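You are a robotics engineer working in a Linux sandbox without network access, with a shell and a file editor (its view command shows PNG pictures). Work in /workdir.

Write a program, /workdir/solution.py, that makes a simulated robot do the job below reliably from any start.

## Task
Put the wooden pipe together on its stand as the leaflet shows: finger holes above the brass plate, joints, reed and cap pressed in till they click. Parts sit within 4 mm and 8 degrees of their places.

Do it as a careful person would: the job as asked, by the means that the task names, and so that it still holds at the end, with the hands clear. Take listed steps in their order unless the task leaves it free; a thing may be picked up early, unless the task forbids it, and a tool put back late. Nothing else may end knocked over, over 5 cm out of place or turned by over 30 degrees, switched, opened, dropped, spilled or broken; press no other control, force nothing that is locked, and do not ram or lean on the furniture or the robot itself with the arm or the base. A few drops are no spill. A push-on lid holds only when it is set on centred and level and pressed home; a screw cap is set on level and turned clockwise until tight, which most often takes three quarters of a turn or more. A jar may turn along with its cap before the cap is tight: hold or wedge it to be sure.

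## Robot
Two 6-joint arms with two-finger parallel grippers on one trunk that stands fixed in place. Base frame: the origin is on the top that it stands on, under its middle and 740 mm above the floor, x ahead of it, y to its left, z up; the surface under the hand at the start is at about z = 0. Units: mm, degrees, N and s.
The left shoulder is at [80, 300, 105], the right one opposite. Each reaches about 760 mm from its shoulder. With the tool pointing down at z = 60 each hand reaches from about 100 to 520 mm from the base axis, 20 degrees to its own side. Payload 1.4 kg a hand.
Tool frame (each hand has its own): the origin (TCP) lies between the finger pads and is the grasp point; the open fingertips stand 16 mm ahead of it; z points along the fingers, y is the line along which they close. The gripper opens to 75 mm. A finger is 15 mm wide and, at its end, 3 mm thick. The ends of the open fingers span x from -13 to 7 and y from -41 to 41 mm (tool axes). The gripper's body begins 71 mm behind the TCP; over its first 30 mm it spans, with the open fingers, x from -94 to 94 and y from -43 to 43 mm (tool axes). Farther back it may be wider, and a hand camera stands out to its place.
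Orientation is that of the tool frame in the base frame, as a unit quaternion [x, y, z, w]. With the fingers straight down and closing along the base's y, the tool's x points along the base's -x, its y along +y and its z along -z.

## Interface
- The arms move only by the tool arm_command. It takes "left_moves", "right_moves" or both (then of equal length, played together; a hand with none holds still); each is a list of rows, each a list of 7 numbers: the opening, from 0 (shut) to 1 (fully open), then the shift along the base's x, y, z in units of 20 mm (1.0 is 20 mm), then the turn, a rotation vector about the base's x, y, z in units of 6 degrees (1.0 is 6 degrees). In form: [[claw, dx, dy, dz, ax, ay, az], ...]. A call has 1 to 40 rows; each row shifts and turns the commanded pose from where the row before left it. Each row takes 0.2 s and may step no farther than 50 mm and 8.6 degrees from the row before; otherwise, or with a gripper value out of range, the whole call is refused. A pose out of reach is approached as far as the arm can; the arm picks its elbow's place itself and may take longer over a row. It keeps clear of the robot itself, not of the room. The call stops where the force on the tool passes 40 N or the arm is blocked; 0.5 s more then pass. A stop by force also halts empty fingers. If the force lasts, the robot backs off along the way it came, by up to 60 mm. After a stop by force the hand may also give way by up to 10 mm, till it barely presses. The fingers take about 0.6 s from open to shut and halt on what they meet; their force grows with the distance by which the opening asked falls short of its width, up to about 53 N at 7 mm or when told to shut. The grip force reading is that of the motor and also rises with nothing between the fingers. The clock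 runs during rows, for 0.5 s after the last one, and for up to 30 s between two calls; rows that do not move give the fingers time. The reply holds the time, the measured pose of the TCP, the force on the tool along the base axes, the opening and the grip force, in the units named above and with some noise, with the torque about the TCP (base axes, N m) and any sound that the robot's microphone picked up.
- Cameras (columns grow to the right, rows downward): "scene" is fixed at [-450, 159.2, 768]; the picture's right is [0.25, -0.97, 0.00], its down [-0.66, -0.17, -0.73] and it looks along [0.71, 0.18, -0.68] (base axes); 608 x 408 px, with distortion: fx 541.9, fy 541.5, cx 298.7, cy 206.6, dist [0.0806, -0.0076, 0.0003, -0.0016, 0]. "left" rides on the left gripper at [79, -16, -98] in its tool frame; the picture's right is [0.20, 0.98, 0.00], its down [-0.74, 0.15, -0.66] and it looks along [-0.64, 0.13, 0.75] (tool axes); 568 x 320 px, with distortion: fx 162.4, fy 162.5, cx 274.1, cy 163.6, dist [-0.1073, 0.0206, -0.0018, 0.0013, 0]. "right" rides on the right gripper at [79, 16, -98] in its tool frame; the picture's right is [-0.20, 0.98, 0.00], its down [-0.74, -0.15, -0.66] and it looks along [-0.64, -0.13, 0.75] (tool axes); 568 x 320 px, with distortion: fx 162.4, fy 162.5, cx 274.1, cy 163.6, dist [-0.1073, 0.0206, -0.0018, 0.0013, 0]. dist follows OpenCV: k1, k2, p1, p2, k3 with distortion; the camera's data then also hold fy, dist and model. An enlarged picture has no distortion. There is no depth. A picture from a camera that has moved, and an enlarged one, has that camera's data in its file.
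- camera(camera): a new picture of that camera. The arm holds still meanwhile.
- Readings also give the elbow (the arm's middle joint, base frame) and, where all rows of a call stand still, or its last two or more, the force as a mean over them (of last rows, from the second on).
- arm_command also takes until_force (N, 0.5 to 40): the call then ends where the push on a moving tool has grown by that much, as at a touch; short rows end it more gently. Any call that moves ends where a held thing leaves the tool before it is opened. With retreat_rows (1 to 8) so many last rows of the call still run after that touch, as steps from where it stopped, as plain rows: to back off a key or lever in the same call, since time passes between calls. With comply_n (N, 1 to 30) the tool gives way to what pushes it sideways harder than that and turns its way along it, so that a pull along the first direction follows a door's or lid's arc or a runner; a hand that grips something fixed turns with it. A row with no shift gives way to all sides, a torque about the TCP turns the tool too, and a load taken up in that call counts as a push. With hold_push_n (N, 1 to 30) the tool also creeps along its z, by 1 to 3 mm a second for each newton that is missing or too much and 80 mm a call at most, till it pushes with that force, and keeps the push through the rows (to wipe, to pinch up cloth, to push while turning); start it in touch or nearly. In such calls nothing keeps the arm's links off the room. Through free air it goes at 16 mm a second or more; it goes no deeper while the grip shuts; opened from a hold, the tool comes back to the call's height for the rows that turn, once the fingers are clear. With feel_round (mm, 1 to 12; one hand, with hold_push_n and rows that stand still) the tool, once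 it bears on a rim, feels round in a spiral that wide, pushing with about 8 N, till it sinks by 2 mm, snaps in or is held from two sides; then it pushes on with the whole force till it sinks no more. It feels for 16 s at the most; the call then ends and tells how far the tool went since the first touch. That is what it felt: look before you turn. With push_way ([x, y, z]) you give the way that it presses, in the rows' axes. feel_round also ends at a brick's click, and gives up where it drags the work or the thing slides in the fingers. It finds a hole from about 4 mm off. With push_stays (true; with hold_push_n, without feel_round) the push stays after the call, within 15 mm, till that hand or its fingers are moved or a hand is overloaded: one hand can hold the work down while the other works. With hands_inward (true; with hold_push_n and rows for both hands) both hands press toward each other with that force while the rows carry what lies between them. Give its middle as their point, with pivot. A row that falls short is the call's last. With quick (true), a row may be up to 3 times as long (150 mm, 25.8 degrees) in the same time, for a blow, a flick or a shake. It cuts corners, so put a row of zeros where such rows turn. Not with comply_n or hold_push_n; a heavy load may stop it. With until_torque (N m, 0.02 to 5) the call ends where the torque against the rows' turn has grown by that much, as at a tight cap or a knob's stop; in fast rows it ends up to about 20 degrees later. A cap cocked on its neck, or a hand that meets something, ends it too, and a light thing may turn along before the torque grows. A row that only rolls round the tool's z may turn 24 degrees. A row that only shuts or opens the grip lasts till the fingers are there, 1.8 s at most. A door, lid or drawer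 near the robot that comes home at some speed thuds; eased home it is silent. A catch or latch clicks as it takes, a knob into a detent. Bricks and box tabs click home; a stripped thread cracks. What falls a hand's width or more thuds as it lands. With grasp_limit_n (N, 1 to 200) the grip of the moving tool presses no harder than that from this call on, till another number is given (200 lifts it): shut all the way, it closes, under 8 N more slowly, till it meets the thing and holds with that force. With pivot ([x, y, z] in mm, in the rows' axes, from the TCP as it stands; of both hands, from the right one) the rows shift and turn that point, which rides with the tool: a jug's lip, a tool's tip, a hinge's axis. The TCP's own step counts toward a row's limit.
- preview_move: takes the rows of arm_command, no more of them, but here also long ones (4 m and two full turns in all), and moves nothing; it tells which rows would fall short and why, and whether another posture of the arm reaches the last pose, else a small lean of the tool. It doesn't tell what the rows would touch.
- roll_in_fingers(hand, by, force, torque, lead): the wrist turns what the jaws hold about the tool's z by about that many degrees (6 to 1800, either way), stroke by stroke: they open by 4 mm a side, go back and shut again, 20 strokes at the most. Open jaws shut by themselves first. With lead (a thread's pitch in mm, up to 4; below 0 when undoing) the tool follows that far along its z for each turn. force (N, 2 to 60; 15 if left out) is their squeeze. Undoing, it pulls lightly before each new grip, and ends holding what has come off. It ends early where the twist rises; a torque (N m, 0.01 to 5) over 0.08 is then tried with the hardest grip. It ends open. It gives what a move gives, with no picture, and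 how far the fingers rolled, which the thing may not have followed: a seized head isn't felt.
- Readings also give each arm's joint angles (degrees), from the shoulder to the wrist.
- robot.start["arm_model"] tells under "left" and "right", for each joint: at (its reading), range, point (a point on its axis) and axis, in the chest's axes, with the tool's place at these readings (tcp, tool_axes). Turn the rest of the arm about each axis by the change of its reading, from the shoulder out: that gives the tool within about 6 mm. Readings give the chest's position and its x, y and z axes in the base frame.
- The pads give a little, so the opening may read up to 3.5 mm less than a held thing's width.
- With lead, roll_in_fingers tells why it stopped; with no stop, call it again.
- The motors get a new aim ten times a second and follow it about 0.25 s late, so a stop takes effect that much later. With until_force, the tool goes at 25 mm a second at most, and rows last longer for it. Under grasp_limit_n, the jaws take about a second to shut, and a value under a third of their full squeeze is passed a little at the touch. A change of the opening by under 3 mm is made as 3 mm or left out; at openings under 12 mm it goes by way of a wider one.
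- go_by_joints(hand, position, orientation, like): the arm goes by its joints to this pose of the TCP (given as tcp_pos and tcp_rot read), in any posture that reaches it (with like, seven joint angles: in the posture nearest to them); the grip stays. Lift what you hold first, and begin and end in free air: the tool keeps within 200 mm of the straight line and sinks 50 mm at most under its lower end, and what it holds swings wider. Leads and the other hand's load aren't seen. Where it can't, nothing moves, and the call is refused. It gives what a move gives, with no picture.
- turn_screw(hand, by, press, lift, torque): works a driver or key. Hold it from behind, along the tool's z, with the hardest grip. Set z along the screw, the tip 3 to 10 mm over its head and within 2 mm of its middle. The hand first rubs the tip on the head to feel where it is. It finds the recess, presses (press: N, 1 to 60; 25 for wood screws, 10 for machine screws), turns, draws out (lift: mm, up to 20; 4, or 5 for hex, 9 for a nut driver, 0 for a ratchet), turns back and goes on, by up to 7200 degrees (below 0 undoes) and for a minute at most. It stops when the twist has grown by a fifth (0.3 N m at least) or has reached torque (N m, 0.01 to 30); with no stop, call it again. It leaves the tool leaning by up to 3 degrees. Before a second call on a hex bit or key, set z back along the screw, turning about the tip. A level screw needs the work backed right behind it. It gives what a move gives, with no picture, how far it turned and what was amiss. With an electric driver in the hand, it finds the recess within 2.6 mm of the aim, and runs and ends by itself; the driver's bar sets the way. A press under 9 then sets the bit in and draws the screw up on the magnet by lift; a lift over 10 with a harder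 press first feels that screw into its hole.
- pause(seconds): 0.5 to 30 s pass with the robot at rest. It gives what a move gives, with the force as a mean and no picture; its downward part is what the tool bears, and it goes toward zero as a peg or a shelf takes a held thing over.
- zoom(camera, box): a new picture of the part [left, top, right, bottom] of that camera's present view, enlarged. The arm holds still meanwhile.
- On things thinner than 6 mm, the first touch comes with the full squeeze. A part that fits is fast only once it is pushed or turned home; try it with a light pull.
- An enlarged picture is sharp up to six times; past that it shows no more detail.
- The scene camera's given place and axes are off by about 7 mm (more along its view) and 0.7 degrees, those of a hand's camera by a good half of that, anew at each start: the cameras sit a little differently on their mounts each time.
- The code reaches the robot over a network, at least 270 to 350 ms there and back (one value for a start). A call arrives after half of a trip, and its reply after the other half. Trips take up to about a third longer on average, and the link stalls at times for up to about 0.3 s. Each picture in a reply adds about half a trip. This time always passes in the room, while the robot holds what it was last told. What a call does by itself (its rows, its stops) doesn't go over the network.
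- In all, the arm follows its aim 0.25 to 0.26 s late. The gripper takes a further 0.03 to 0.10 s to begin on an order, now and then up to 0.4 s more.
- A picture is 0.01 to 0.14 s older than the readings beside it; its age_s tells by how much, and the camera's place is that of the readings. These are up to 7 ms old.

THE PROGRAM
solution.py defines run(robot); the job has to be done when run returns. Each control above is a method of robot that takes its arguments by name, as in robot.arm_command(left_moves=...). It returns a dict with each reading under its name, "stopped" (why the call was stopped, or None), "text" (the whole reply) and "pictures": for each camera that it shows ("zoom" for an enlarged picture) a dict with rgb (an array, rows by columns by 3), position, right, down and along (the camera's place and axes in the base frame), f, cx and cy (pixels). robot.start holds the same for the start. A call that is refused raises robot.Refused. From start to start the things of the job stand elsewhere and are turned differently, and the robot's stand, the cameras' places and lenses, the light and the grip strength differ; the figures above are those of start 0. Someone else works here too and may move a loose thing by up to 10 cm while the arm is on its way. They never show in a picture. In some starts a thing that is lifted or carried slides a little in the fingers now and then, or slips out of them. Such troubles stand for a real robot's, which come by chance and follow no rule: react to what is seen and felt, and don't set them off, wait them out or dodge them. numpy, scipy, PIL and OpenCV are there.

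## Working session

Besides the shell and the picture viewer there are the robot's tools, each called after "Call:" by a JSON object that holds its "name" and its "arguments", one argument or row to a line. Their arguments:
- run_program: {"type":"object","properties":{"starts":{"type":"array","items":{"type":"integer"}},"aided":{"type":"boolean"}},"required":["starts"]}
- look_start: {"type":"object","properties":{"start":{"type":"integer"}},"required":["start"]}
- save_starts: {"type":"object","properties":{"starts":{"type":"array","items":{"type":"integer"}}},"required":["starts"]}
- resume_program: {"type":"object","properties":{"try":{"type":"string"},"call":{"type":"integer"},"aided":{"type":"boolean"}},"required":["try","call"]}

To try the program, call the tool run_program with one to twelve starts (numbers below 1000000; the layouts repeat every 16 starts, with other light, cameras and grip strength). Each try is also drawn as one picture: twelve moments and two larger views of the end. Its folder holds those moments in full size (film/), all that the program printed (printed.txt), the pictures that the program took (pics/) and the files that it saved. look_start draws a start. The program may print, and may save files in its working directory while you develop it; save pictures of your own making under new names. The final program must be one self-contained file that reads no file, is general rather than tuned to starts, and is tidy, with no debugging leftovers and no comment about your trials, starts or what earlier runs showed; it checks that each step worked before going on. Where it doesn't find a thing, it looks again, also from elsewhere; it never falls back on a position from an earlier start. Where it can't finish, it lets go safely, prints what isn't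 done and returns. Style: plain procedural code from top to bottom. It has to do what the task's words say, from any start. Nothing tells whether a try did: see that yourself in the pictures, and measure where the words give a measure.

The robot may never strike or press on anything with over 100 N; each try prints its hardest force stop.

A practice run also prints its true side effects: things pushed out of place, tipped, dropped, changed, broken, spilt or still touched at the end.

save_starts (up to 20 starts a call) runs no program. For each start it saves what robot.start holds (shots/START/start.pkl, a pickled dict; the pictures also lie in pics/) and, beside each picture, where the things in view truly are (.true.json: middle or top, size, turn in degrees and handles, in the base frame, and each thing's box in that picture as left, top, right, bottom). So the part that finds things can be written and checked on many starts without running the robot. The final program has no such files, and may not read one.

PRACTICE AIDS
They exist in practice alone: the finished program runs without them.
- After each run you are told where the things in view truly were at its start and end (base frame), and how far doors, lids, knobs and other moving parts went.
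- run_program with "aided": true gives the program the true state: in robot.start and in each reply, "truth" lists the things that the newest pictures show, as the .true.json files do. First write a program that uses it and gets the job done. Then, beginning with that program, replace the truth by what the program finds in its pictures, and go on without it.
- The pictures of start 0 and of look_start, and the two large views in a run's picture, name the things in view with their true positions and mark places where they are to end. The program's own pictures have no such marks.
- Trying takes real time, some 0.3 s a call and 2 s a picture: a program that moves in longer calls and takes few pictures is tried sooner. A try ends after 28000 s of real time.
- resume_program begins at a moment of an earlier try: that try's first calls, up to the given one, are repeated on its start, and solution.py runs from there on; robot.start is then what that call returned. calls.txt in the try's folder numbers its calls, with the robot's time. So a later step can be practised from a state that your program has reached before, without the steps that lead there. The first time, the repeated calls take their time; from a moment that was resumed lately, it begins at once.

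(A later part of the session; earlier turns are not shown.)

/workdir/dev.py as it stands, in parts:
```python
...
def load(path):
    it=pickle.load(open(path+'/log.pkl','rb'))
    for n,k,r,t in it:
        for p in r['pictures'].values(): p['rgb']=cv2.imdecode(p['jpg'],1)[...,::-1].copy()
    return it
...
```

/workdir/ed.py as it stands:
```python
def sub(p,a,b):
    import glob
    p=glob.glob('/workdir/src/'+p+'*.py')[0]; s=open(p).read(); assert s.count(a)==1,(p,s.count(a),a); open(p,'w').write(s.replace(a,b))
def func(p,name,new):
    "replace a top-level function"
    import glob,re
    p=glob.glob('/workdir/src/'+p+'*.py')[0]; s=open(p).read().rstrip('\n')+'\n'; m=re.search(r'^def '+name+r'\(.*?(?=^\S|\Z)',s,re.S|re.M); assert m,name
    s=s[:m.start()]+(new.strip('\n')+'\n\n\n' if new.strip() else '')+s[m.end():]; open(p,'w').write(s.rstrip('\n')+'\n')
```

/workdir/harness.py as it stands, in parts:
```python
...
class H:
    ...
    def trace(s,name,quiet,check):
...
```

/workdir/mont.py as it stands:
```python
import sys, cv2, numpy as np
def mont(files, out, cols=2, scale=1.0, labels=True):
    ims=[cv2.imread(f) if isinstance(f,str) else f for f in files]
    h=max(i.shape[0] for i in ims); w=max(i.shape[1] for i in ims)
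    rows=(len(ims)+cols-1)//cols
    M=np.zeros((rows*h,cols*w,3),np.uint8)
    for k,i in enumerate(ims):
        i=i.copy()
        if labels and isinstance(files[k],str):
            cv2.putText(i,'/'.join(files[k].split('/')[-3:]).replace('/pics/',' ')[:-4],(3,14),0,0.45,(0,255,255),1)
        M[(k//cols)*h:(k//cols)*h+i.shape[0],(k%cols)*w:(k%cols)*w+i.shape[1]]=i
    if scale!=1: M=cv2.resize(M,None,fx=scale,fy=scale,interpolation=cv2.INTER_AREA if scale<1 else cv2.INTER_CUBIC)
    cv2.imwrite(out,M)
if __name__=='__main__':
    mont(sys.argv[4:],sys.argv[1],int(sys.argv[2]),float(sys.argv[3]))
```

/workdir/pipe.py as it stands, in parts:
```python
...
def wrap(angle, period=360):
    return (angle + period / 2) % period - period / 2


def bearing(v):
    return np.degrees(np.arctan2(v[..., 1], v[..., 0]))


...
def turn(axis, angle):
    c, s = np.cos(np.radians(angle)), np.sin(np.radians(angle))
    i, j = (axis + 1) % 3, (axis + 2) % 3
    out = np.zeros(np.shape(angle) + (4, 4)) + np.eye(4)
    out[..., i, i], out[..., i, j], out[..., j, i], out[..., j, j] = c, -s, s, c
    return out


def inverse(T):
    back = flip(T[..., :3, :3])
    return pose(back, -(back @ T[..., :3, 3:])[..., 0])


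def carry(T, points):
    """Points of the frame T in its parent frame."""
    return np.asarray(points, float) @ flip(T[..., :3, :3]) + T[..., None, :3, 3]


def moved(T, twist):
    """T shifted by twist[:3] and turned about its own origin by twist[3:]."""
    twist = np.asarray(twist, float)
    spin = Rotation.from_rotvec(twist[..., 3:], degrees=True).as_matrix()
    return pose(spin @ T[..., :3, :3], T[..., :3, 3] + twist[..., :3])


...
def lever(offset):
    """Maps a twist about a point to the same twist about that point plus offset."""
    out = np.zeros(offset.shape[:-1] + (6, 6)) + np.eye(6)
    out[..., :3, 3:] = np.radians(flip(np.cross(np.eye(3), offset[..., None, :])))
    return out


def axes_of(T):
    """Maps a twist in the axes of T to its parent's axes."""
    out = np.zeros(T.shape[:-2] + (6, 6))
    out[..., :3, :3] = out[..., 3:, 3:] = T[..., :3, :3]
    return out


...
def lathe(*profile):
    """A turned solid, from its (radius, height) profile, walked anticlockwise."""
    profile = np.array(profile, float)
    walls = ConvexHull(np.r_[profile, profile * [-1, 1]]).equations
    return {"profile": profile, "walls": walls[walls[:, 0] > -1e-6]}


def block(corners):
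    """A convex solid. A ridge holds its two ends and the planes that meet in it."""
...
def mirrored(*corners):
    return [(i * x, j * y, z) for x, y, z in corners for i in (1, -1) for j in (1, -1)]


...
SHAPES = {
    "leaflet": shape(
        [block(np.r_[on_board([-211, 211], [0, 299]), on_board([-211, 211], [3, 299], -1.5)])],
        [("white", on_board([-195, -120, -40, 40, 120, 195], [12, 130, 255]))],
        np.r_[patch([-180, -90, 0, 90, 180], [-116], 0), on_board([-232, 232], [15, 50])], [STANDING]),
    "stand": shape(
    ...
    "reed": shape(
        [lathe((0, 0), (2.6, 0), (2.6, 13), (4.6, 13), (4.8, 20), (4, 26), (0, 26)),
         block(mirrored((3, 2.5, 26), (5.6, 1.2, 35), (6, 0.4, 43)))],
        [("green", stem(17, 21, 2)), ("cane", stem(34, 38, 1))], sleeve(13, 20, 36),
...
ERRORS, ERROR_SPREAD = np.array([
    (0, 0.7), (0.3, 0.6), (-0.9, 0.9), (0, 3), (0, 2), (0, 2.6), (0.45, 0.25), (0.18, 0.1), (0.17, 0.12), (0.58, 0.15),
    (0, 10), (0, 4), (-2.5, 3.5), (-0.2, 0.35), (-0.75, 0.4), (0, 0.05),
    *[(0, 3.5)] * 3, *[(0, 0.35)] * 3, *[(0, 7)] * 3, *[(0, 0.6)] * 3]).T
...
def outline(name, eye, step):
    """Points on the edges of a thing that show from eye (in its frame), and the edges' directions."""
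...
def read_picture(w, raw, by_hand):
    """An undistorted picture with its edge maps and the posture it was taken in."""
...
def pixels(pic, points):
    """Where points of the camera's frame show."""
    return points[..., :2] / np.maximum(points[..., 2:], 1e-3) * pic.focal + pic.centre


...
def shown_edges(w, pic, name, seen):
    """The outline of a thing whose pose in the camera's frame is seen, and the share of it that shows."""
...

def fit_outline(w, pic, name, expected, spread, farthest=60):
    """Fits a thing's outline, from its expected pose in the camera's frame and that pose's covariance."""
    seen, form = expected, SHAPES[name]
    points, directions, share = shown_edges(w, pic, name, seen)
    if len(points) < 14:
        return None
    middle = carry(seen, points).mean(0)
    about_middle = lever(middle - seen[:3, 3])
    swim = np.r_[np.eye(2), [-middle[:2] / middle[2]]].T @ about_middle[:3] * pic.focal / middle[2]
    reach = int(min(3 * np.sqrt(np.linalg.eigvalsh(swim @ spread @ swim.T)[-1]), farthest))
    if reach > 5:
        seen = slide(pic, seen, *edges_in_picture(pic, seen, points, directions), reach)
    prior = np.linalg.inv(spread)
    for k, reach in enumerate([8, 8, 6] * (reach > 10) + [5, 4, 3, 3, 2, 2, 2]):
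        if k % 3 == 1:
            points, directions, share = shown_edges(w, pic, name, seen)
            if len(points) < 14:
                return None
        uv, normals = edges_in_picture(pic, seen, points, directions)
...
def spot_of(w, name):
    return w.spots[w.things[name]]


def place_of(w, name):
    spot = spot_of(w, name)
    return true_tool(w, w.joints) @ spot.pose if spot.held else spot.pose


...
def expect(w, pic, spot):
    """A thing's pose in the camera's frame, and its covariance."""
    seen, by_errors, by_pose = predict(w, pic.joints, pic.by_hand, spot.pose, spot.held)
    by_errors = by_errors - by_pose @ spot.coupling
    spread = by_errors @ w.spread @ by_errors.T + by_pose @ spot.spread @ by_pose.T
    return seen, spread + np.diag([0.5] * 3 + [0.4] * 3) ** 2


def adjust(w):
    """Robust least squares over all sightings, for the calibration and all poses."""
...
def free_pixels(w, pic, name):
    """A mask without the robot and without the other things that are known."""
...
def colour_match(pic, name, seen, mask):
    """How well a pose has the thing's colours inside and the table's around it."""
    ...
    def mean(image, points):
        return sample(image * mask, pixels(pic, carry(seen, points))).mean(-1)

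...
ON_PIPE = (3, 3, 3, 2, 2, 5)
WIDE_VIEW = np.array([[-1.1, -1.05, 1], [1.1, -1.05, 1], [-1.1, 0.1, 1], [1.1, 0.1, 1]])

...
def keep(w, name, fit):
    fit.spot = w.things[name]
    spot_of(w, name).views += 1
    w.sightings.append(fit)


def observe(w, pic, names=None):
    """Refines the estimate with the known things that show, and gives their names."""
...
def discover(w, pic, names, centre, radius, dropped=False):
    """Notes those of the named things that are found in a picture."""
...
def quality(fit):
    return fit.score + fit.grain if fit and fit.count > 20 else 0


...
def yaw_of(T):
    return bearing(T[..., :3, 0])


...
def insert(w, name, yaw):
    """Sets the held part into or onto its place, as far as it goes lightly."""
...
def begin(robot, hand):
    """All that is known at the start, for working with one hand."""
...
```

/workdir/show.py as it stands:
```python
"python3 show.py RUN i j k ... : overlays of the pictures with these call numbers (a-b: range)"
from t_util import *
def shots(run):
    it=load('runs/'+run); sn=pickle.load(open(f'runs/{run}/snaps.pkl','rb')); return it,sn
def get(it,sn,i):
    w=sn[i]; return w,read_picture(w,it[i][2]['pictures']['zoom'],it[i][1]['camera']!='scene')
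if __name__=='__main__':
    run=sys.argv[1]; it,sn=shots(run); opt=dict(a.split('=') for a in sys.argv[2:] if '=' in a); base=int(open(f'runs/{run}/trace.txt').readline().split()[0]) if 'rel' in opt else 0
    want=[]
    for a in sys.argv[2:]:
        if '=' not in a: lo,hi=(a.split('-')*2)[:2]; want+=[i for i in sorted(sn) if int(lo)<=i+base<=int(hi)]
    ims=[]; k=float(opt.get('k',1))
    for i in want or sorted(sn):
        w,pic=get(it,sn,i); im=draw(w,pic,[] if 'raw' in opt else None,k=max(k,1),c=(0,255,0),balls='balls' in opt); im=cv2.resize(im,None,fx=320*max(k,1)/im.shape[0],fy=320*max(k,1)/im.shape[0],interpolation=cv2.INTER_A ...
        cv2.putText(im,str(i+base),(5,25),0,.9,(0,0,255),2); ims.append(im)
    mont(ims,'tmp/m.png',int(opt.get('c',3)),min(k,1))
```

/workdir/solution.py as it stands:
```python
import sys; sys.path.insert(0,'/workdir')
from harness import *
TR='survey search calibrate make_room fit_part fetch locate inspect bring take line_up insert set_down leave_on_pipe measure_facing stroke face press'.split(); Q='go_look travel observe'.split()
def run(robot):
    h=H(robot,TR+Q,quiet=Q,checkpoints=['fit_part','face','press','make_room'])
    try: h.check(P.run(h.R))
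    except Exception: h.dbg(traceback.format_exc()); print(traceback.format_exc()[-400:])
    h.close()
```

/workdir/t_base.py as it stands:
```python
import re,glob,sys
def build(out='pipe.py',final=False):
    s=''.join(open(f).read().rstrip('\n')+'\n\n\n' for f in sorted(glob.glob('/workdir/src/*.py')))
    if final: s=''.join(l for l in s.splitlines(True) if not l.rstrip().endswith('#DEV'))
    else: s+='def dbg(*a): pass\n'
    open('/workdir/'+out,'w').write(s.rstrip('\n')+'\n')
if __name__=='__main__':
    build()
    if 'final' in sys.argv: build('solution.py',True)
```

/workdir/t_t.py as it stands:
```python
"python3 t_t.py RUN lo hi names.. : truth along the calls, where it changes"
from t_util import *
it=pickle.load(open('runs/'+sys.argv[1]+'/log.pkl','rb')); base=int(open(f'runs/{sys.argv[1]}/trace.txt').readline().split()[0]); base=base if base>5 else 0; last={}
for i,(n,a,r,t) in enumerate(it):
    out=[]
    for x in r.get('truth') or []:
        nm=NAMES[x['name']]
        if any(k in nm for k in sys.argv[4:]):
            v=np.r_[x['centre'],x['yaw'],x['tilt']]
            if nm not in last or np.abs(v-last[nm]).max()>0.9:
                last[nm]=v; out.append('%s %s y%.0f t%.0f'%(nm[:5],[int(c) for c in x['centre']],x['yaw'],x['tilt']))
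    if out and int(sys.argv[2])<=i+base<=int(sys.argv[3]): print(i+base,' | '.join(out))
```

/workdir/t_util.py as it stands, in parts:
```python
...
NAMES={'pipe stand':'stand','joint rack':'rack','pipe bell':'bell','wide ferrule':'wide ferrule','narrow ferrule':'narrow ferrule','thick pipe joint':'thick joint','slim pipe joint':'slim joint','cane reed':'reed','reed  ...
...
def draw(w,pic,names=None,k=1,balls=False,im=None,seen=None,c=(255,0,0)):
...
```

```bash
cd /workdir && for s in 11 10 0; do echo == $s; awk '/fit_part\(reed/{p=1} /fit_part\(cap/{p=0} p' runs/013_start$s/trace.txt | grep "twins\|plan\|facing error\|stroke \|gripped\|snap\|insert\|press \|on pipe" | cut -c1-150; python3 t_t.py 013_start$s 0 700 reed | awk '{print $1,$(NF-1),$(NF-2)}' | uniq -f1 | tr '\n' ';' | cut -c1-900; echo; done
```

```text
== 11
 372  575.5         twins reed 2.76 2.53 2.00 2.04 2.58 2.78
 372  575.5     plan reed -4.85 pick -0.83 put -3.10 spin 0 az 40 tilt 52.50 roll 0 h 21 feasible 50 14
 372  575.5       stroke -40.00 1.52 az 30 tilt 30.00
 388  599.6         gripped 8.20 [-0.4  0.5  0.4  0.3  0.1 -0.0]
 393  609.4       insert(reed,-9.16)
 416  636.6         inserted reed 94.81 [0.0 0.0]
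 424  648.3     twins reed 2.53 2.29 2.14 2.11 2.01 2.30
 424  648.3   on pipe reed [ 1.1 -0.7  1.0] tilt 2.10
 424  648.3     facing error -49.57
 424  648.3       stroke -49.57 1.34 az 30 tilt 75.00
 429  654.5     press -1.76 az 350 tilt 60.00
 442  676.9     twins reed 2.51 2.43 2.05 2.26 2.27 2.19
 442  676.9   on pipe reed [ 3.0 -0.1 -0.5] tilt 1.52
 442  676.9     facing error -48.19
 442  676.9       stroke -48.19 1.56 az 30 tilt 75.00
 447  683.3     press -1.71 az 0 tilt 60.00
 456  697.0       gripped 8.40 [ 0.0 -0.4  0.7 -0.1 -0.1  0.1]
 473  728.5     twins reed 1.18 1.05 0.98 1.10 1.20 1.05
 473  728.5   on pipe reed [ 4.7 -1.3 -1.1] tilt 3.77
 473  728.5     facing error 7.20
 473  728.5       stroke 7.20 0.79 az 220 tilt 67.50
 477  735.9     press -1.94 az 220 tilt 67.50
 490  762.1     twins reed 2.53 2.36 2.01 1.72 2.10 2.19
 490  762.1   on pipe reed [3.3 0.4 0.5] tilt 2.17
 490  762.1     facing error -29.69
 490  762.1       stroke -29.69 1.47 az 220 tilt 67.50
 495  767.3     press -1.79 az 190 tilt 60.00
 505  784.3       gripped 8.40 [ 0.6  0.1  0.2 -0.0 -0.0 -0.1]
 513  797.4     TEXT heard: snap
 523  819.6         twins reed 1.29 1.07 1.12 0.94 1.13 1.06
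 529  828.7     twins reed 2.34 1.99 1.89 1.97 2.13 2.24
 529  828.7   on pipe reed [ 4.1  1.6 -0.4] tilt 2.81
12 y-52 33];388 y-43 33];389 y-43 71];392 y4 308];396 y4 295];398 y4 297];400 y4 295];403 y4 296];405 y4 297];408 y4 290];409 y4 292];412 y4 289];413 y4 285];414 y4 280];415 y4 278];456 y-2 279];458 y-2 278];463 y-2 277];464 y-3 278];465 y-7 278];505 y-9 278];512 y-9 277];514 y-10 277];515 y-9 277];619 y-10 277];620 y-9 277];

== 10
 430  654.5         twins reed 2.92 2.87 2.52 1.98 2.51 2.81
 430  654.5     plan reed -3.05 pick -1.15 put -1.90 spin 150 az 330 tilt 52.50 roll 0 h 21 feasible 40 49
 438  670.4         gripped 8.20 [ 0.5 -0.4 -0.2 -0.0  0.2  0.1]
 445  681.4       insert(reed,225.33)
 458  697.1         inserted reed 94.80 [0.0 0.0]
 476  726.8     twins reed 2.64 2.51 2.11 1.37 2.05 2.17
 476  726.8   on pipe reed [ 4.2 -0.5  0.7] tilt 3.80
 476  726.8     facing error -6.94
 476  726.8       stroke -6.94 1.34 az 140 tilt 82.50
 481  732.8     press -1.74 az 140 tilt 82.50
 493  747.6       gripped 8.00 [ 0.1 -0.2  0.3  0.0  0.2  0.2]
 502  762.3     TEXT heard: snap
 511  780.6     twins reed 2.69 2.72 2.31 2.35 2.61 2.65
 511  780.6   on pipe reed [ 4.0 -0.8  0.6] tilt 2.92
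0 y-37 33];438 y-34 33];439 y-34 71];441 y-34 72];443 y54 311];448 y55 295];449 y54 296];453 y54 291];454 y54 287];455 y55 284];456 y55 280];457 y55 278];464 y56 278];466 y57 278];467 y59 277];468 y59 278];469 y71 278];493 y72 278];495 y71 278];502 y70 277];589 y66 277];

== 0
 385  616.3         twins reed 1.63 1.52 1.27 0.31 1.11 1.58
 385  616.3       stroke 30 -0.46 az 320 tilt 0.00
 393  628.6         gripped 8.30 [ 0.0 -0.2 -0.8 -0.1 -0.1  0.2]
 404  646.9         twins reed 1.26 1.19 0.84 1.01 1.39 1.43
 404  646.9       stroke 50 -0.36 az 140 tilt 22.50
 409  653.2     plan reed -3.64 pick -1.21 put -2.44 spin 180 az 320 tilt 45.00 roll 0 h 21 feasible 59 53
 420  672.3         gripped 8.30 [ 0.6 -0.0  0.1 -0.1  0.2 -0.0]
 427  683.6       insert(reed,180.51)
 441  700.9         inserted reed 94.75 [0.0 0.0]
 449  713.5     twins reed 2.77 2.81 2.60 2.33 2.15 2.42
 449  713.5   on pipe reed [ 0.8 -0.5  1.3] tilt 1.54
 449  713.5     facing error 9.66
 449  713.5       stroke 9.66 1.42 az 140 tilt 82.50
 453  719.6     press -1.60 az 160 tilt 82.50
 463  732.3       gripped 7.90 [ 0.4 -0.1  0.2 -0.0 -0.1 -0.1]
 469  742.3     TEXT heard: snap
 478  761.0     twins reed 2.81 2.47 2.56 2.29 2.25 2.60
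 478  761.0   on pipe reed [ 1.0 -3.1  0.6] tilt 4.19
0 y-152 33];394 y-122 33];421 y-122 72];425 y15 308];430 y16 294];431 y16 296];434 y16 295];435 y16 291];438 y16 286];439 y16 282];440 y16 278];442 y17 278];463 y15 278];469 y14 277];576 y15 277];
```

```bash
cd /workdir && python3 - <<'E'
from t_util import *
import glob,json
# find the sharpest leaflet zoom
best=[]
for f in glob.glob('runs/002_start0/pics/*_zoom.png')[:60]+glob.glob('runs/003_start0/pics/*_zoom.png')[:60]:
    im=cv2.imread(f); g=im.astype(int); white=((g.min(2)>150)&(np.ptp(g,axis=2)<25)).mean(); best.append((white,f))
best.sort(reverse=True); print(best[:8])
mont([cv2.imread(f) for _,f in best[:6]],'tmp/m.png',3,1)
E
```

```text
[(np.float64(0.4497793645699615), 'runs/002_start0/pics/002_zoom.png'), (np.float64(0.4421413671373556), 'runs/002_start0/pics/003_zoom.png'), (np.float64(0.3574013157894737), 'runs/002_start0/pics/001_zoom.png'), (np.float64(0.24281931964056483), 'runs/002_start0/pics/007_zoom.png'), (np.float64(0.2337906750849927), 'runs/003_start0/pics/031_zoom.png'), (np.float64(0.1848563863928113), 'runs/002_start0/pics/006_zoom.png'), (np.float64(0.16068590224733983), 'runs/003_start0/pics/029_zoom.png'), (np.float64(0.15185734916559693), 'runs/002_start0/pics/004_zoom.png')]
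```

View /workdir/tmp/m.png

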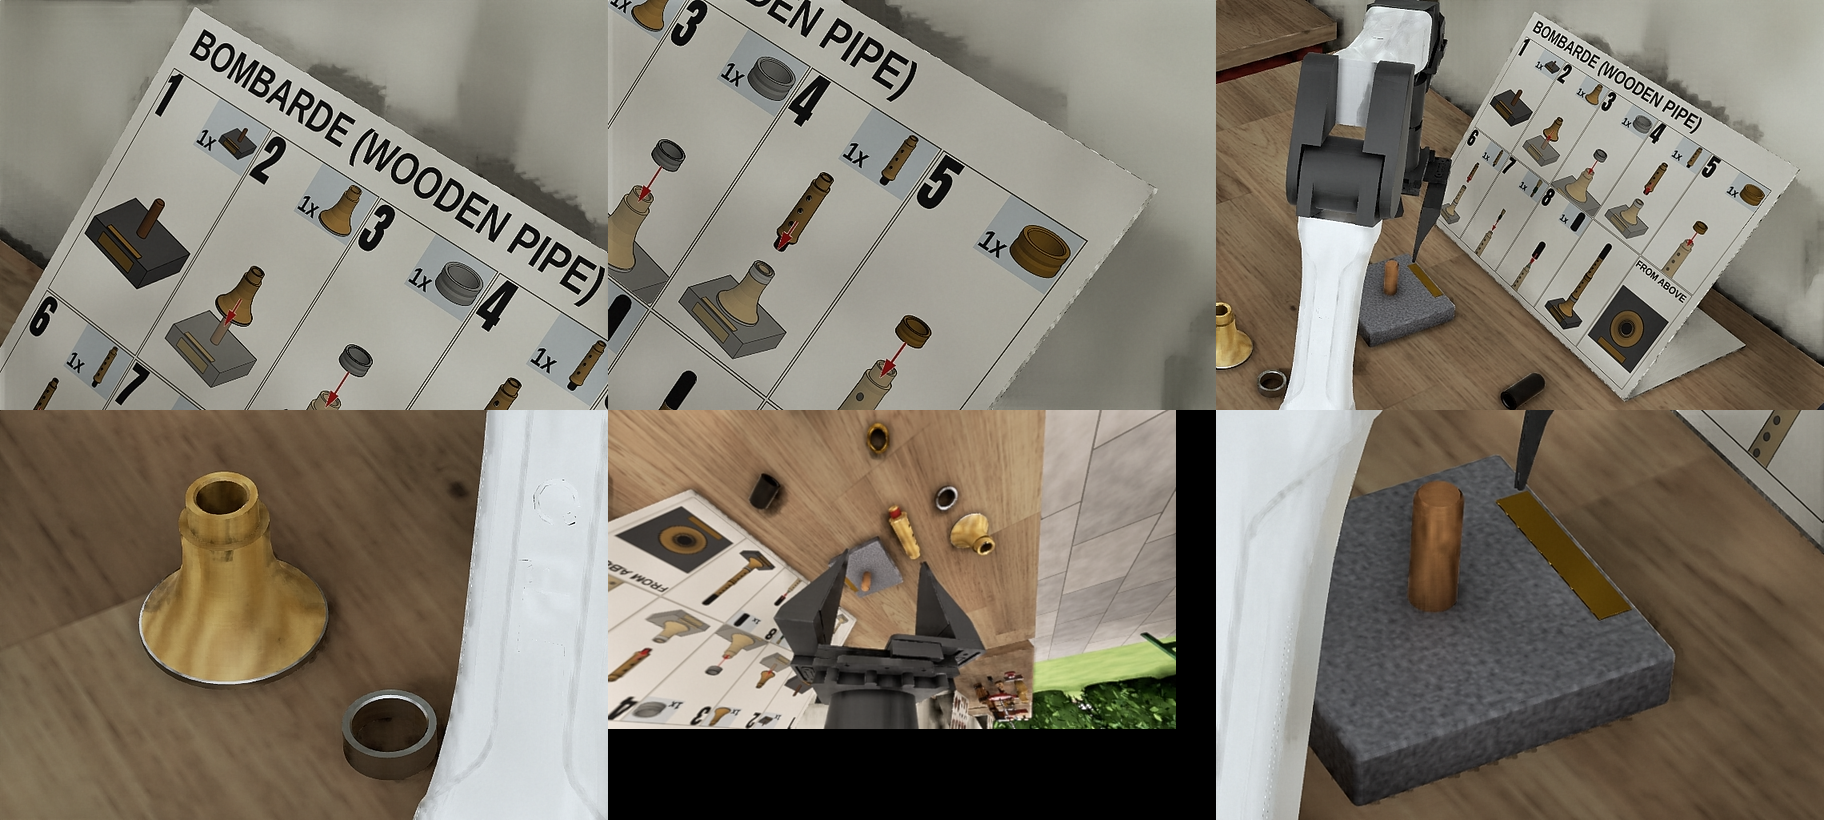

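```bash
cd /workdir && cat > t_crop.py <<'E'
"python3 t_crop.py NAME RUN:lo-hi ... : crops round a thing, raw and with outline"
from show import *
name=sys.argv[1].replace('_',' '); ims=[]
for a in sys.argv[2:]:
    if ':' not in a: continue
    run,r=a.split(':'); it,sn=shots(run); lo,hi=(r.split('-')*2)[:2]
    for i in sorted(sn):
        if int(lo)<=i<=int(hi):
            w,pic=get(it,sn,i)
            if name not in w.things or not pic.by_hand: continue
            e,s=expect(w,pic,spot_of(w,name)); fit=fit_outline(w,pic,name,e,s); S=fit.seen if fit else e
            uv=pixels(pic,carry(S,SHAPES[name].corners)); c=(uv.min(0)+uv.max(0))/2; h=np.ptp(uv,axis=0).max()*.6; k=3
            for im in(cv2.resize(pic.rgb[...,::-1],None,fx=k,fy=k,interpolation=cv2.INTER_CUBIC),draw(w,pic,[name],k=k,seen=S,c=(0,0,255))):
                M=np.array([[150/h/k,0,150-c[0]*150/h],[0,150/h/k,150-c[1]*150/h]]); o=cv2.warpAffine(im,M,(300,300),flags=cv2.INTER_AREA)
                cv2.putText(o,'%s %d q%.2f'%(run[9:],i,quality(fit)),(3,15),0,.5,(255,0,0),1); ims.append(o)
mont(ims,'tmp/m.png',6,1)
E
python3 t_crop.py reed 013_start11:365-373 013_start11:418-425 013_start10:424-431 013_start10:470-477 013_start0:443-450
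```

```text
(no output)
```

View /workdir/tmp/m.png

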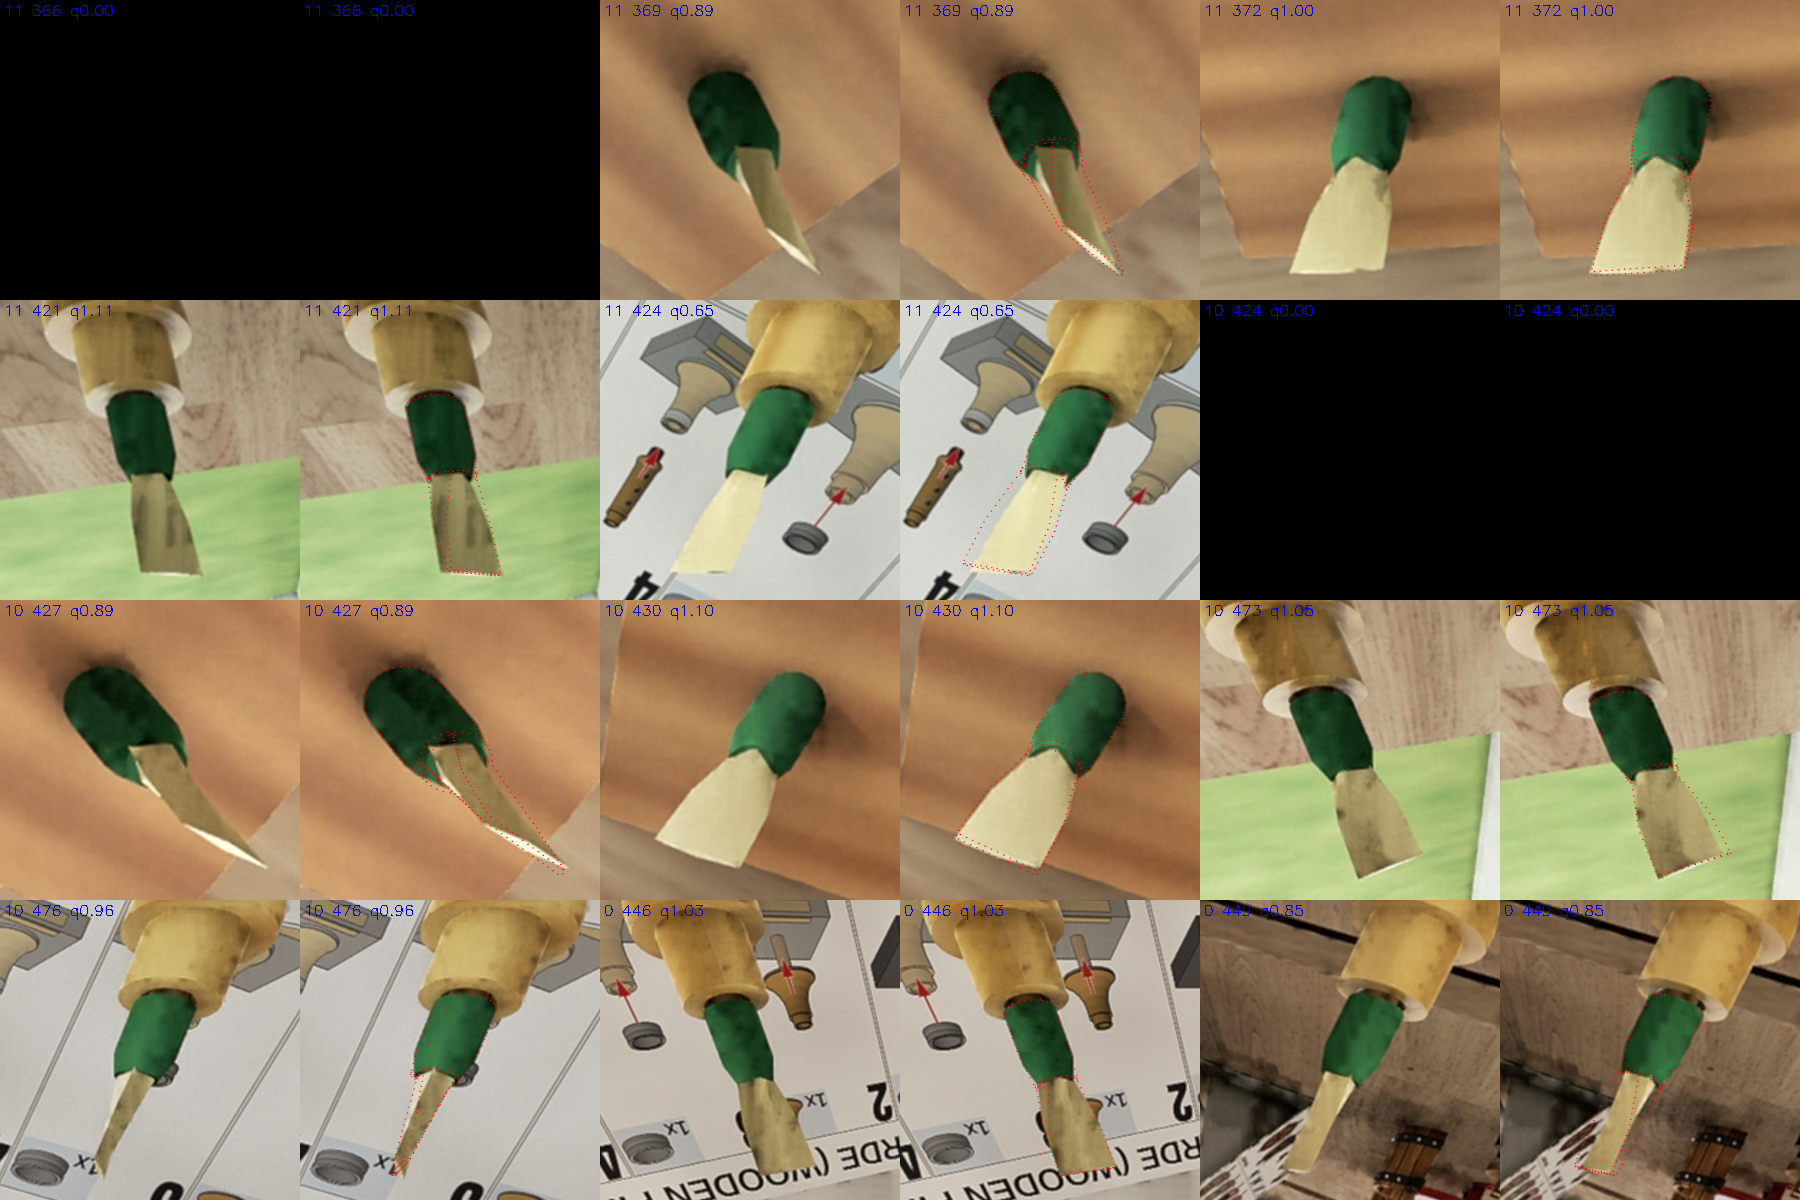

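```bash
cd /workdir && cat > t_reedshape.py <<'E'
from show import *
import glob,re
def collect():
    D=[]
    for run in sorted(glob.glob('runs/013_*')):
        if run.endswith('start8'): continue
        calls=sorted({int(l.split()[0]) for l in open(run+'/trace.txt') if 'recheck reed hand' in l})
        if not calls: continue
        it,sn=shots(run[5:]); k={}
        for i,(n,a,r,t) in enumerate(it):
            for x in r.get('truth') or []: k[NAMES[x['name']]]=x
            if i in calls and i in sn:
                w,pic=get(it,sn,i); sp=spot_of(w,'reed'); T=place_of(w,'reed')
                yaw=k['reed']['yaw']-k['stand']['yaw']+yaw_of(place_of(w,'stand'))
                e=expect(w,pic,sp)[0]@turn(Z,wrap(yaw-yaw_of(T),180))
                pic.colours=None; D.append((run[9:],i,w,pic,e,sp.held))
    return D
def make(p):
    r1,r2,h2,r3,h3,a0,b0,a1,b1,h1,a2,b2,top=p
    blade=[(i*a,0,h) for a,h in((a0,h3),(a1,h1),(a2,top)) for i in(1,-1)]+[(0,i*b,h) for b,h in((b0,h3),(b1,h1),(b2,top)) for i in(1,-1)]
    SHAPES['reed'].solids=[lathe((0,0),(2.6,0),(2.6,13),(r1,13),(r2,h2),(r3,h3),(0,h3)),block(blade)]
def cov(e,ys): 
    A=axes_of(e); return A@np.diag([1.5,1.5,1.5,2,2,ys])**2@A.T
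def score(D): return np.mean([quality(fit_outline(w,pic,'reed',e,cov(e,.5))) for _,_,w,pic,e,h in D])
if __name__=='__main__':
    D=collect(); print(len(D),score(D)); pickle.dump(D[::2],open('tmp/reed.pkl','wb')); D=D[::2]
    p=np.array([4.6,4.7,22.5,3.4,26,3,2.8,5.6,1.6,35,6,.4,43]); make(p); best=score(D); print(best)
    for st in(.4,.2,.1):
        for j in range(len(p)):
            for sg in(1,-1):
                while True:
                    q=p.copy(); q[j]+=sg*st*(3 if j in(2,9) else 1); make(q)
                    s=score(D) if q.min()>.05 else 0
                    if s>best+3e-4: best,p=s,q
                    else: break
        print(st,best,list(p.round(2)),flush=True)
E
OMP_NUM_THREADS=1 timeout 560 python3 t_reedshape.py
```

```text
191 0.9875386156897686
1.3020617853355698
0.4 1.3951902970159307 [np.float64(4.6), np.float64(4.7), np.float64(22.5), np.float64(3.4), np.float64(26.0), np.float64(3.8), np.float64(2.8), np.float64(5.6), np.float64(1.6), np.float64(33.8), np.float64(6.0), np.float64(0.4), np.float64(43.0)]
0.2 1.4096993653992786 [np.float64(4.8), np.float64(4.7), np.float64(21.9), np.float64(3.2), np.float64(26.0), np.float64(3.8), np.float64(2.8), np.float64(5.6), np.float64(1.6), np.float64(33.8), np.float64(6.0), np.float64(0.6), np.float64(43.0)]
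0.1 1.417083635817253 [np.float64(4.8), np.float64(4.7), np.float64(22.2), np.float64(3.2), np.float64(26.1), np.float64(3.8), np.float64(2.8), np.float64(5.6), np.float64(1.6), np.float64(33.8), np.float64(5.9), np.float64(0.6), np.float64(43.0)]
```

```bash
cd /workdir && python3 - <<'E'
from ed import *
sub('b_','''        [lathe((0, 0), (2.6, 0), (2.6, 13), (4.6, 13), (4.8, 20), (4, 26), (0, 26)),
         block(mirrored((3, 2.5, 26), (5.6, 1.2, 35), (6, 0.4, 43)))],''','''        [lathe((0, 0), (2.6, 0), (2.6, 13), (4.75, 13), (4.75, 22.2), (3.2, 26), (0, 26)),
         block(mirrored((3.8, 0, 26), (0, 2.8, 26), (5.6, 0, 33.8), (0, 1.6, 33.8), (5.9, 0, 43), (0, 0.6, 43)))],''')
E
python3 t_base.py; cat > tmp/a.py <<'E'
import sys; sys.path.insert(0,'/workdir')
from t_reedshape import *
D=pickle.load(open('tmp/reed.pkl','rb')); print(score(D)); E=[]
for r,i,w,pic,e,h in D:
    o=[]
    for d in(-15,15):
        f=fit_outline(w,pic,'reed',e@turn(Z,d),cov(e,30))
        if f: o.append((wrap(bearing((inverse(e)@f.seen)[:3,0]),180),quality(f),np.sqrt(e[:3,2]@np.linalg.inv(f.information)[3:,3:]@e[:3,2])))
    if o: E.append((*max(o,key=lambda t:t[1]),h,bearing(inverse(e)[:3,3])%180))
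E=np.array(E)
for h in(0,1):
    x=E[E[:,3]==h]; print('held',h,len(x),'abs err pct',np.percentile(abs(x[:,0]),[50,75,90,100]),'sigma',np.percentile(x[:,2],[25,50,75,90]),'z',np.percentile(abs(x[:,0])/x[:,2],[50,75,90,100]))
print(np.percentile(E[:,1],[0,5,10,25,50]))
E
OMP_NUM_THREADS=1 python3 tmp/a.py
```

```text
1.4151127756642552
held 0 76 abs err pct [  0.5   1.1   1.8  15.0] sigma [ 0.8  0.9  1.2  1.9] z [ 0.6  1.1  1.9  4.5]
held 1 20 abs err pct [  3.7  16.3  25.2  32.6] sigma [ 2.2  3.7  6.1  8.2] z [ 1.0  1.9  3.1  4.5]
[ 0.2  1.2  1.3  1.4  1.5]
```

```bash
cd /workdir && cat > t_first.py <<'E'
"each early hand picture as the first one: are the kept outlines right?"
from t_util import *
import glob,copy,time,harness
from multiprocessing import Pool
class Fake: pass
def build():
    D=[]
    for run in sorted(glob.glob('runs/01[3-9]_*')):
        if run.endswith('013_start8'): continue
        it=load(run); ck=min(int(f.split('w_')[1][:-4]) for f in glob.glob(run+'/w_*.pkl')); wf=pickle.load(open(f'{run}/w_{ck}.pkl','rb'))
        scene=[i for i,x in enumerate(it[:4]) if x[0]=='zoom' and x[1]['camera']=='scene'][-1]
        pics=[r['pictures']['zoom'] for n,a,r,t in it[:ck] if n=='zoom' and a['camera']!='scene'][:8]
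        D.append((run[5:],it[0][2],it[scene][2]['pictures']['zoom'],pics,wf))
    pickle.dump(D,open('tmp/first.pkl','wb'))
def judge(w,wf,pic,fit):
    name=[n for n,k in w.things.items() if k==fit.spot][0]; e=expect(wf,pic,spot_of(wf,name))[0]; pts=shown_edges(wf,pic,name,e)[0]
    if len(pts)<5: return name,99
    a=pixels(pic,carry(e,pts)); b=pixels(pic,carry(fit.seen,outline(name,inverse(fit.seen)[:3,3],1)[0]))
    return name,np.percentile(np.linalg.norm(a[:,None]-b,axis=2).min(1),85)
def work(d):
    run,start,scene,pics,wf=d; R=Fake(); R.start=start; w0=begin(R,wf.hand); w0.robot=None; out=[]
    discover(w0,read_picture(w0,scene,False),["leaflet","stand","rack","bell"],np.array([300,0,0]),750); rng=np.random.default_rng(1)
    for k,raw in enumerate(pics):
      for rep in range(REPS):
        w=copy.deepcopy(w0); pic=read_picture(w,raw,True); n=len(w.sightings)
        if rep: w.errors=w.errors.copy(); w.errors[3:6]=wf.errors[3:6]+rng.normal(0,1.3,3)*ERROR_SPREAD[3:6]
        t=time.process_time(); observe(w,pic); t=time.process_time()-t
        out.append((run,k,rep,[judge(w,wf,pic,f) for f in w.sightings[n:]],t))
    return out
REPS=3
if __name__=='__main__':
    if 'build' in sys.argv: build()
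    with Pool(2) as p: R=sum(p.map(work,pickle.load(open('tmp/first.pkl','rb'))),[])
    for name in('leaflet','stand','rack','bell'):
        e=np.array([x for r in R for n,x in r[3] if n==name]); print(name,'kept',len(e),'wrong',(e>4.5).sum())
    bad=[r for r in R if any(x>4.5 for n,x in r[3])]; print(len(R),'cases; wrong',len(bad),'empty',sum(not r[3] for r in R),'t %.2f'%np.mean([r[4] for r in R]))
    for r in bad[:12]: print(r[:3],[(n,round(float(x))) for n,x in r[3]])
E
OMP_NUM_THREADS=1 python3 t_first.py build
```

```text
leaflet kept 126 wrong 55
stand kept 163 wrong 30
rack kept 108 wrong 47
bell kept 91 wrong 3
264 cases; wrong 104 empty 33 t 0.09
('013_start0', 4, 0) [('leaflet', 1), ('rack', 10), ('stand', 2)]
('013_start0', 4, 1) [('rack', 95)]
('013_start0', 4, 2) [('leaflet', 1), ('rack', 10), ('stand', 2)]
('013_start0', 5, 2) [('stand', 5), ('bell', 1)]
('013_start1', 0, 2) [('stand', 6), ('bell', 2)]
('013_start1', 1, 1) [('stand', 18)]
('013_start1', 7, 2) [('stand', 8)]
('013_start10', 1, 0) [('leaflet', 5), ('rack', 2), ('stand', 2)]
('013_start10', 1, 1) [('leaflet', 41), ('stand', 5)]
('013_start10', 2, 1) [('leaflet', 8), ('rack', 0), ('stand', 1)]
('013_start10', 2, 2) [('leaflet', 5), ('rack', 0), ('stand', 1)]
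('013_start10', 3, 0) [('leaflet', 40), ('stand', 1), ('bell', 0)]
```

```bash
cd /workdir && python3 - <<'E'
from ed import *
sub('e_','''def fit_outline(w, pic, name, expected, spread, farthest=60):
    """Fits a thing's outline, from its expected pose in the camera's frame and that pose's covariance."""''','''def swim(pic, seen, spread, point):
    """By how many pixels a point of a thing may be off."""
    slopes = np.c_[np.eye(2), -point[:2] / point[2]] @ lever(point - seen[:3, 3])[:3] * pic.focal / point[2]
    return 3 * np.sqrt(np.linalg.eigvalsh(slopes @ spread @ slopes.T)[-1])


def fit_outline(w, pic, name, expected, spread, farthest=60):
    """Fits a thing's outline, from its expected pose in the camera's frame and that pose's covariance."""''')
sub('e_','''    middle = carry(seen, points).mean(0)
    about_middle = lever(middle - seen[:3, 3])
    swim = np.r_[np.eye(2), [-middle[:2] / middle[2]]].T @ about_middle[:3] * pic.focal / middle[2]
    reach = int(min(3 * np.sqrt(np.linalg.eigvalsh(swim @ spread @ swim.T)[-1]), farthest))
''','''    reach = int(min(swim(pic, seen, spread, carry(seen, points).mean(0)), farthest))
''')
func('j_','observe','''
def refind(w, pic, name, expected, spread):
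    """Fits a thing whose place in the picture is unsure, from where its colours fit best; or None."""
    guesses = moved(expected, w.random.multivariate_normal(np.zeros(6), 2 * spread, 2000))
    mask = free_pixels(w, pic, None)
    fits = [fit_outline(w, pic, name, guesses[k], spread, farthest=12)
            for k in np.argsort(-colour_match(pic, name, guesses, mask))[:6]]
    fit = max(fits, key=quality)
    if quality(fit) > Q1 and fit.share > S1 and colour_match(pic, name, fit.seen, mask) > C1:
        return fit
    return None


def observe(w, pic):
    """Refines the estimate with the known things that show, and gives their names."""
    seen = []
    for name in 2 * sorted(w.things, key=lambda name: (name == "leaflet", name != "stand", -SHAPES[name].size)):
        expected, spread = expect(w, pic, spot_of(w, name))
        points, _, share = shown_edges(w, pic, name, expected)
        if name in seen or share < 0.25 or SHAPES[name].size * pic.focal < 12 * np.linalg.norm(expected[:3, 3]):
            continue
        if swim(pic, expected, spread, carry(expected, points).mean(0)) < W1:
            fit = fit_outline(w, pic, name, expected, spread)
        else:
            fit = refind(w, pic, name, expected, spread) if name != "leaflet" else None
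        if quality(fit) > Q2:
            keep(w, name, fit)
            seen.append(name)
            adjust(w)
    return seen
''')
sub('j_','WIDE_VIEW =','Q1,S1,C1,W1,Q2=0.95,0.5,0.3,14,0.8\nWIDE_VIEW =')
sub('j_','''    mask = free_pixels(w, pic, None)
    fits = [fit_outline(w, pic, name, guesses[k]''','''    mask = 1
    fits = [fit_outline(w, pic, name, guesses[k]''')
E
python3 t_base.py; OMP_NUM_THREADS=1 python3 t_first.py
```

```text
leaflet kept 0 wrong 0
stand kept 192 wrong 19
rack kept 93 wrong 22
bell kept 87 wrong 3
264 cases; wrong 29 empty 51 t 0.25
('013_start0', 4, 0) [('stand', 1), ('rack', 5)]
('013_start0', 4, 1) [('stand', 2), ('rack', 10)]
('013_start0', 4, 2) [('stand', 1), ('rack', 5)]
('013_start10', 4, 1) [('stand', 5)]
('013_start10', 6, 0) [('stand', 6), ('rack', 2)]
('013_start10', 6, 1) [('stand', 5), ('rack', 2)]
('013_start10', 6, 2) [('stand', 5), ('rack', 2)]
('013_start2', 1, 0) [('rack', 10)]
('013_start2', 1, 1) [('rack', 10)]
('013_start2', 1, 2) [('rack', 5)]
('013_start3', 1, 0) [('stand', 9), ('rack', 10)]
('013_start3', 1, 1) [('stand', 9), ('rack', 10)]
```

```bash
cd /workdir && python3 - <<'E'
s=open('t_first.py').read()
s=s.replace("""        out.append((run,k,rep,[judge(w,wf,pic,f) for f in w.sightings[n:]],t))""","""        J=[judge(w,wf,pic,f) for f in w.sightings[n:]]; im=None
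        if (not J or any(x>4.5 for n_,x in J)) and rep<2:
            im=draw(wf,pic,c=(0,200,0))
            for f,(nm,x) in zip(w.sightings[n:],J): draw(w,pic,[nm],im=im,seen=f.seen,c=(0,0,255))
            cv2.putText(im,'%s %d %d '%(run[9:],k,rep)+' '.join('%s %.0f q%.2f s%.2f'%(nm[:3],x,quality(f),f.share) for f,(nm,x) in zip(w.sightings[n:],J)),(3,20),0,.6,(255,0,0),2)
        out.append((run,k,rep,J,t,im))""")
s+="""    mont([r[5] for r in bad if r[5] is not None][:12],'tmp/m.png',3,1); mont([r[5] for r in R if not r[3] and r[5] is not None and r[2]==0][:12],'tmp/a.png',3,1)
"""
s=s.replace("for r in bad[:12]: print","for r in bad[:0]: print")
open('t_first.py','w').write(s)
E
OMP_NUM_THREADS=1 python3 t_first.py
```

```text
leaflet kept 0 wrong 0
stand kept 192 wrong 19
rack kept 93 wrong 22
bell kept 87 wrong 3
264 cases; wrong 29 empty 51 t 0.24
```

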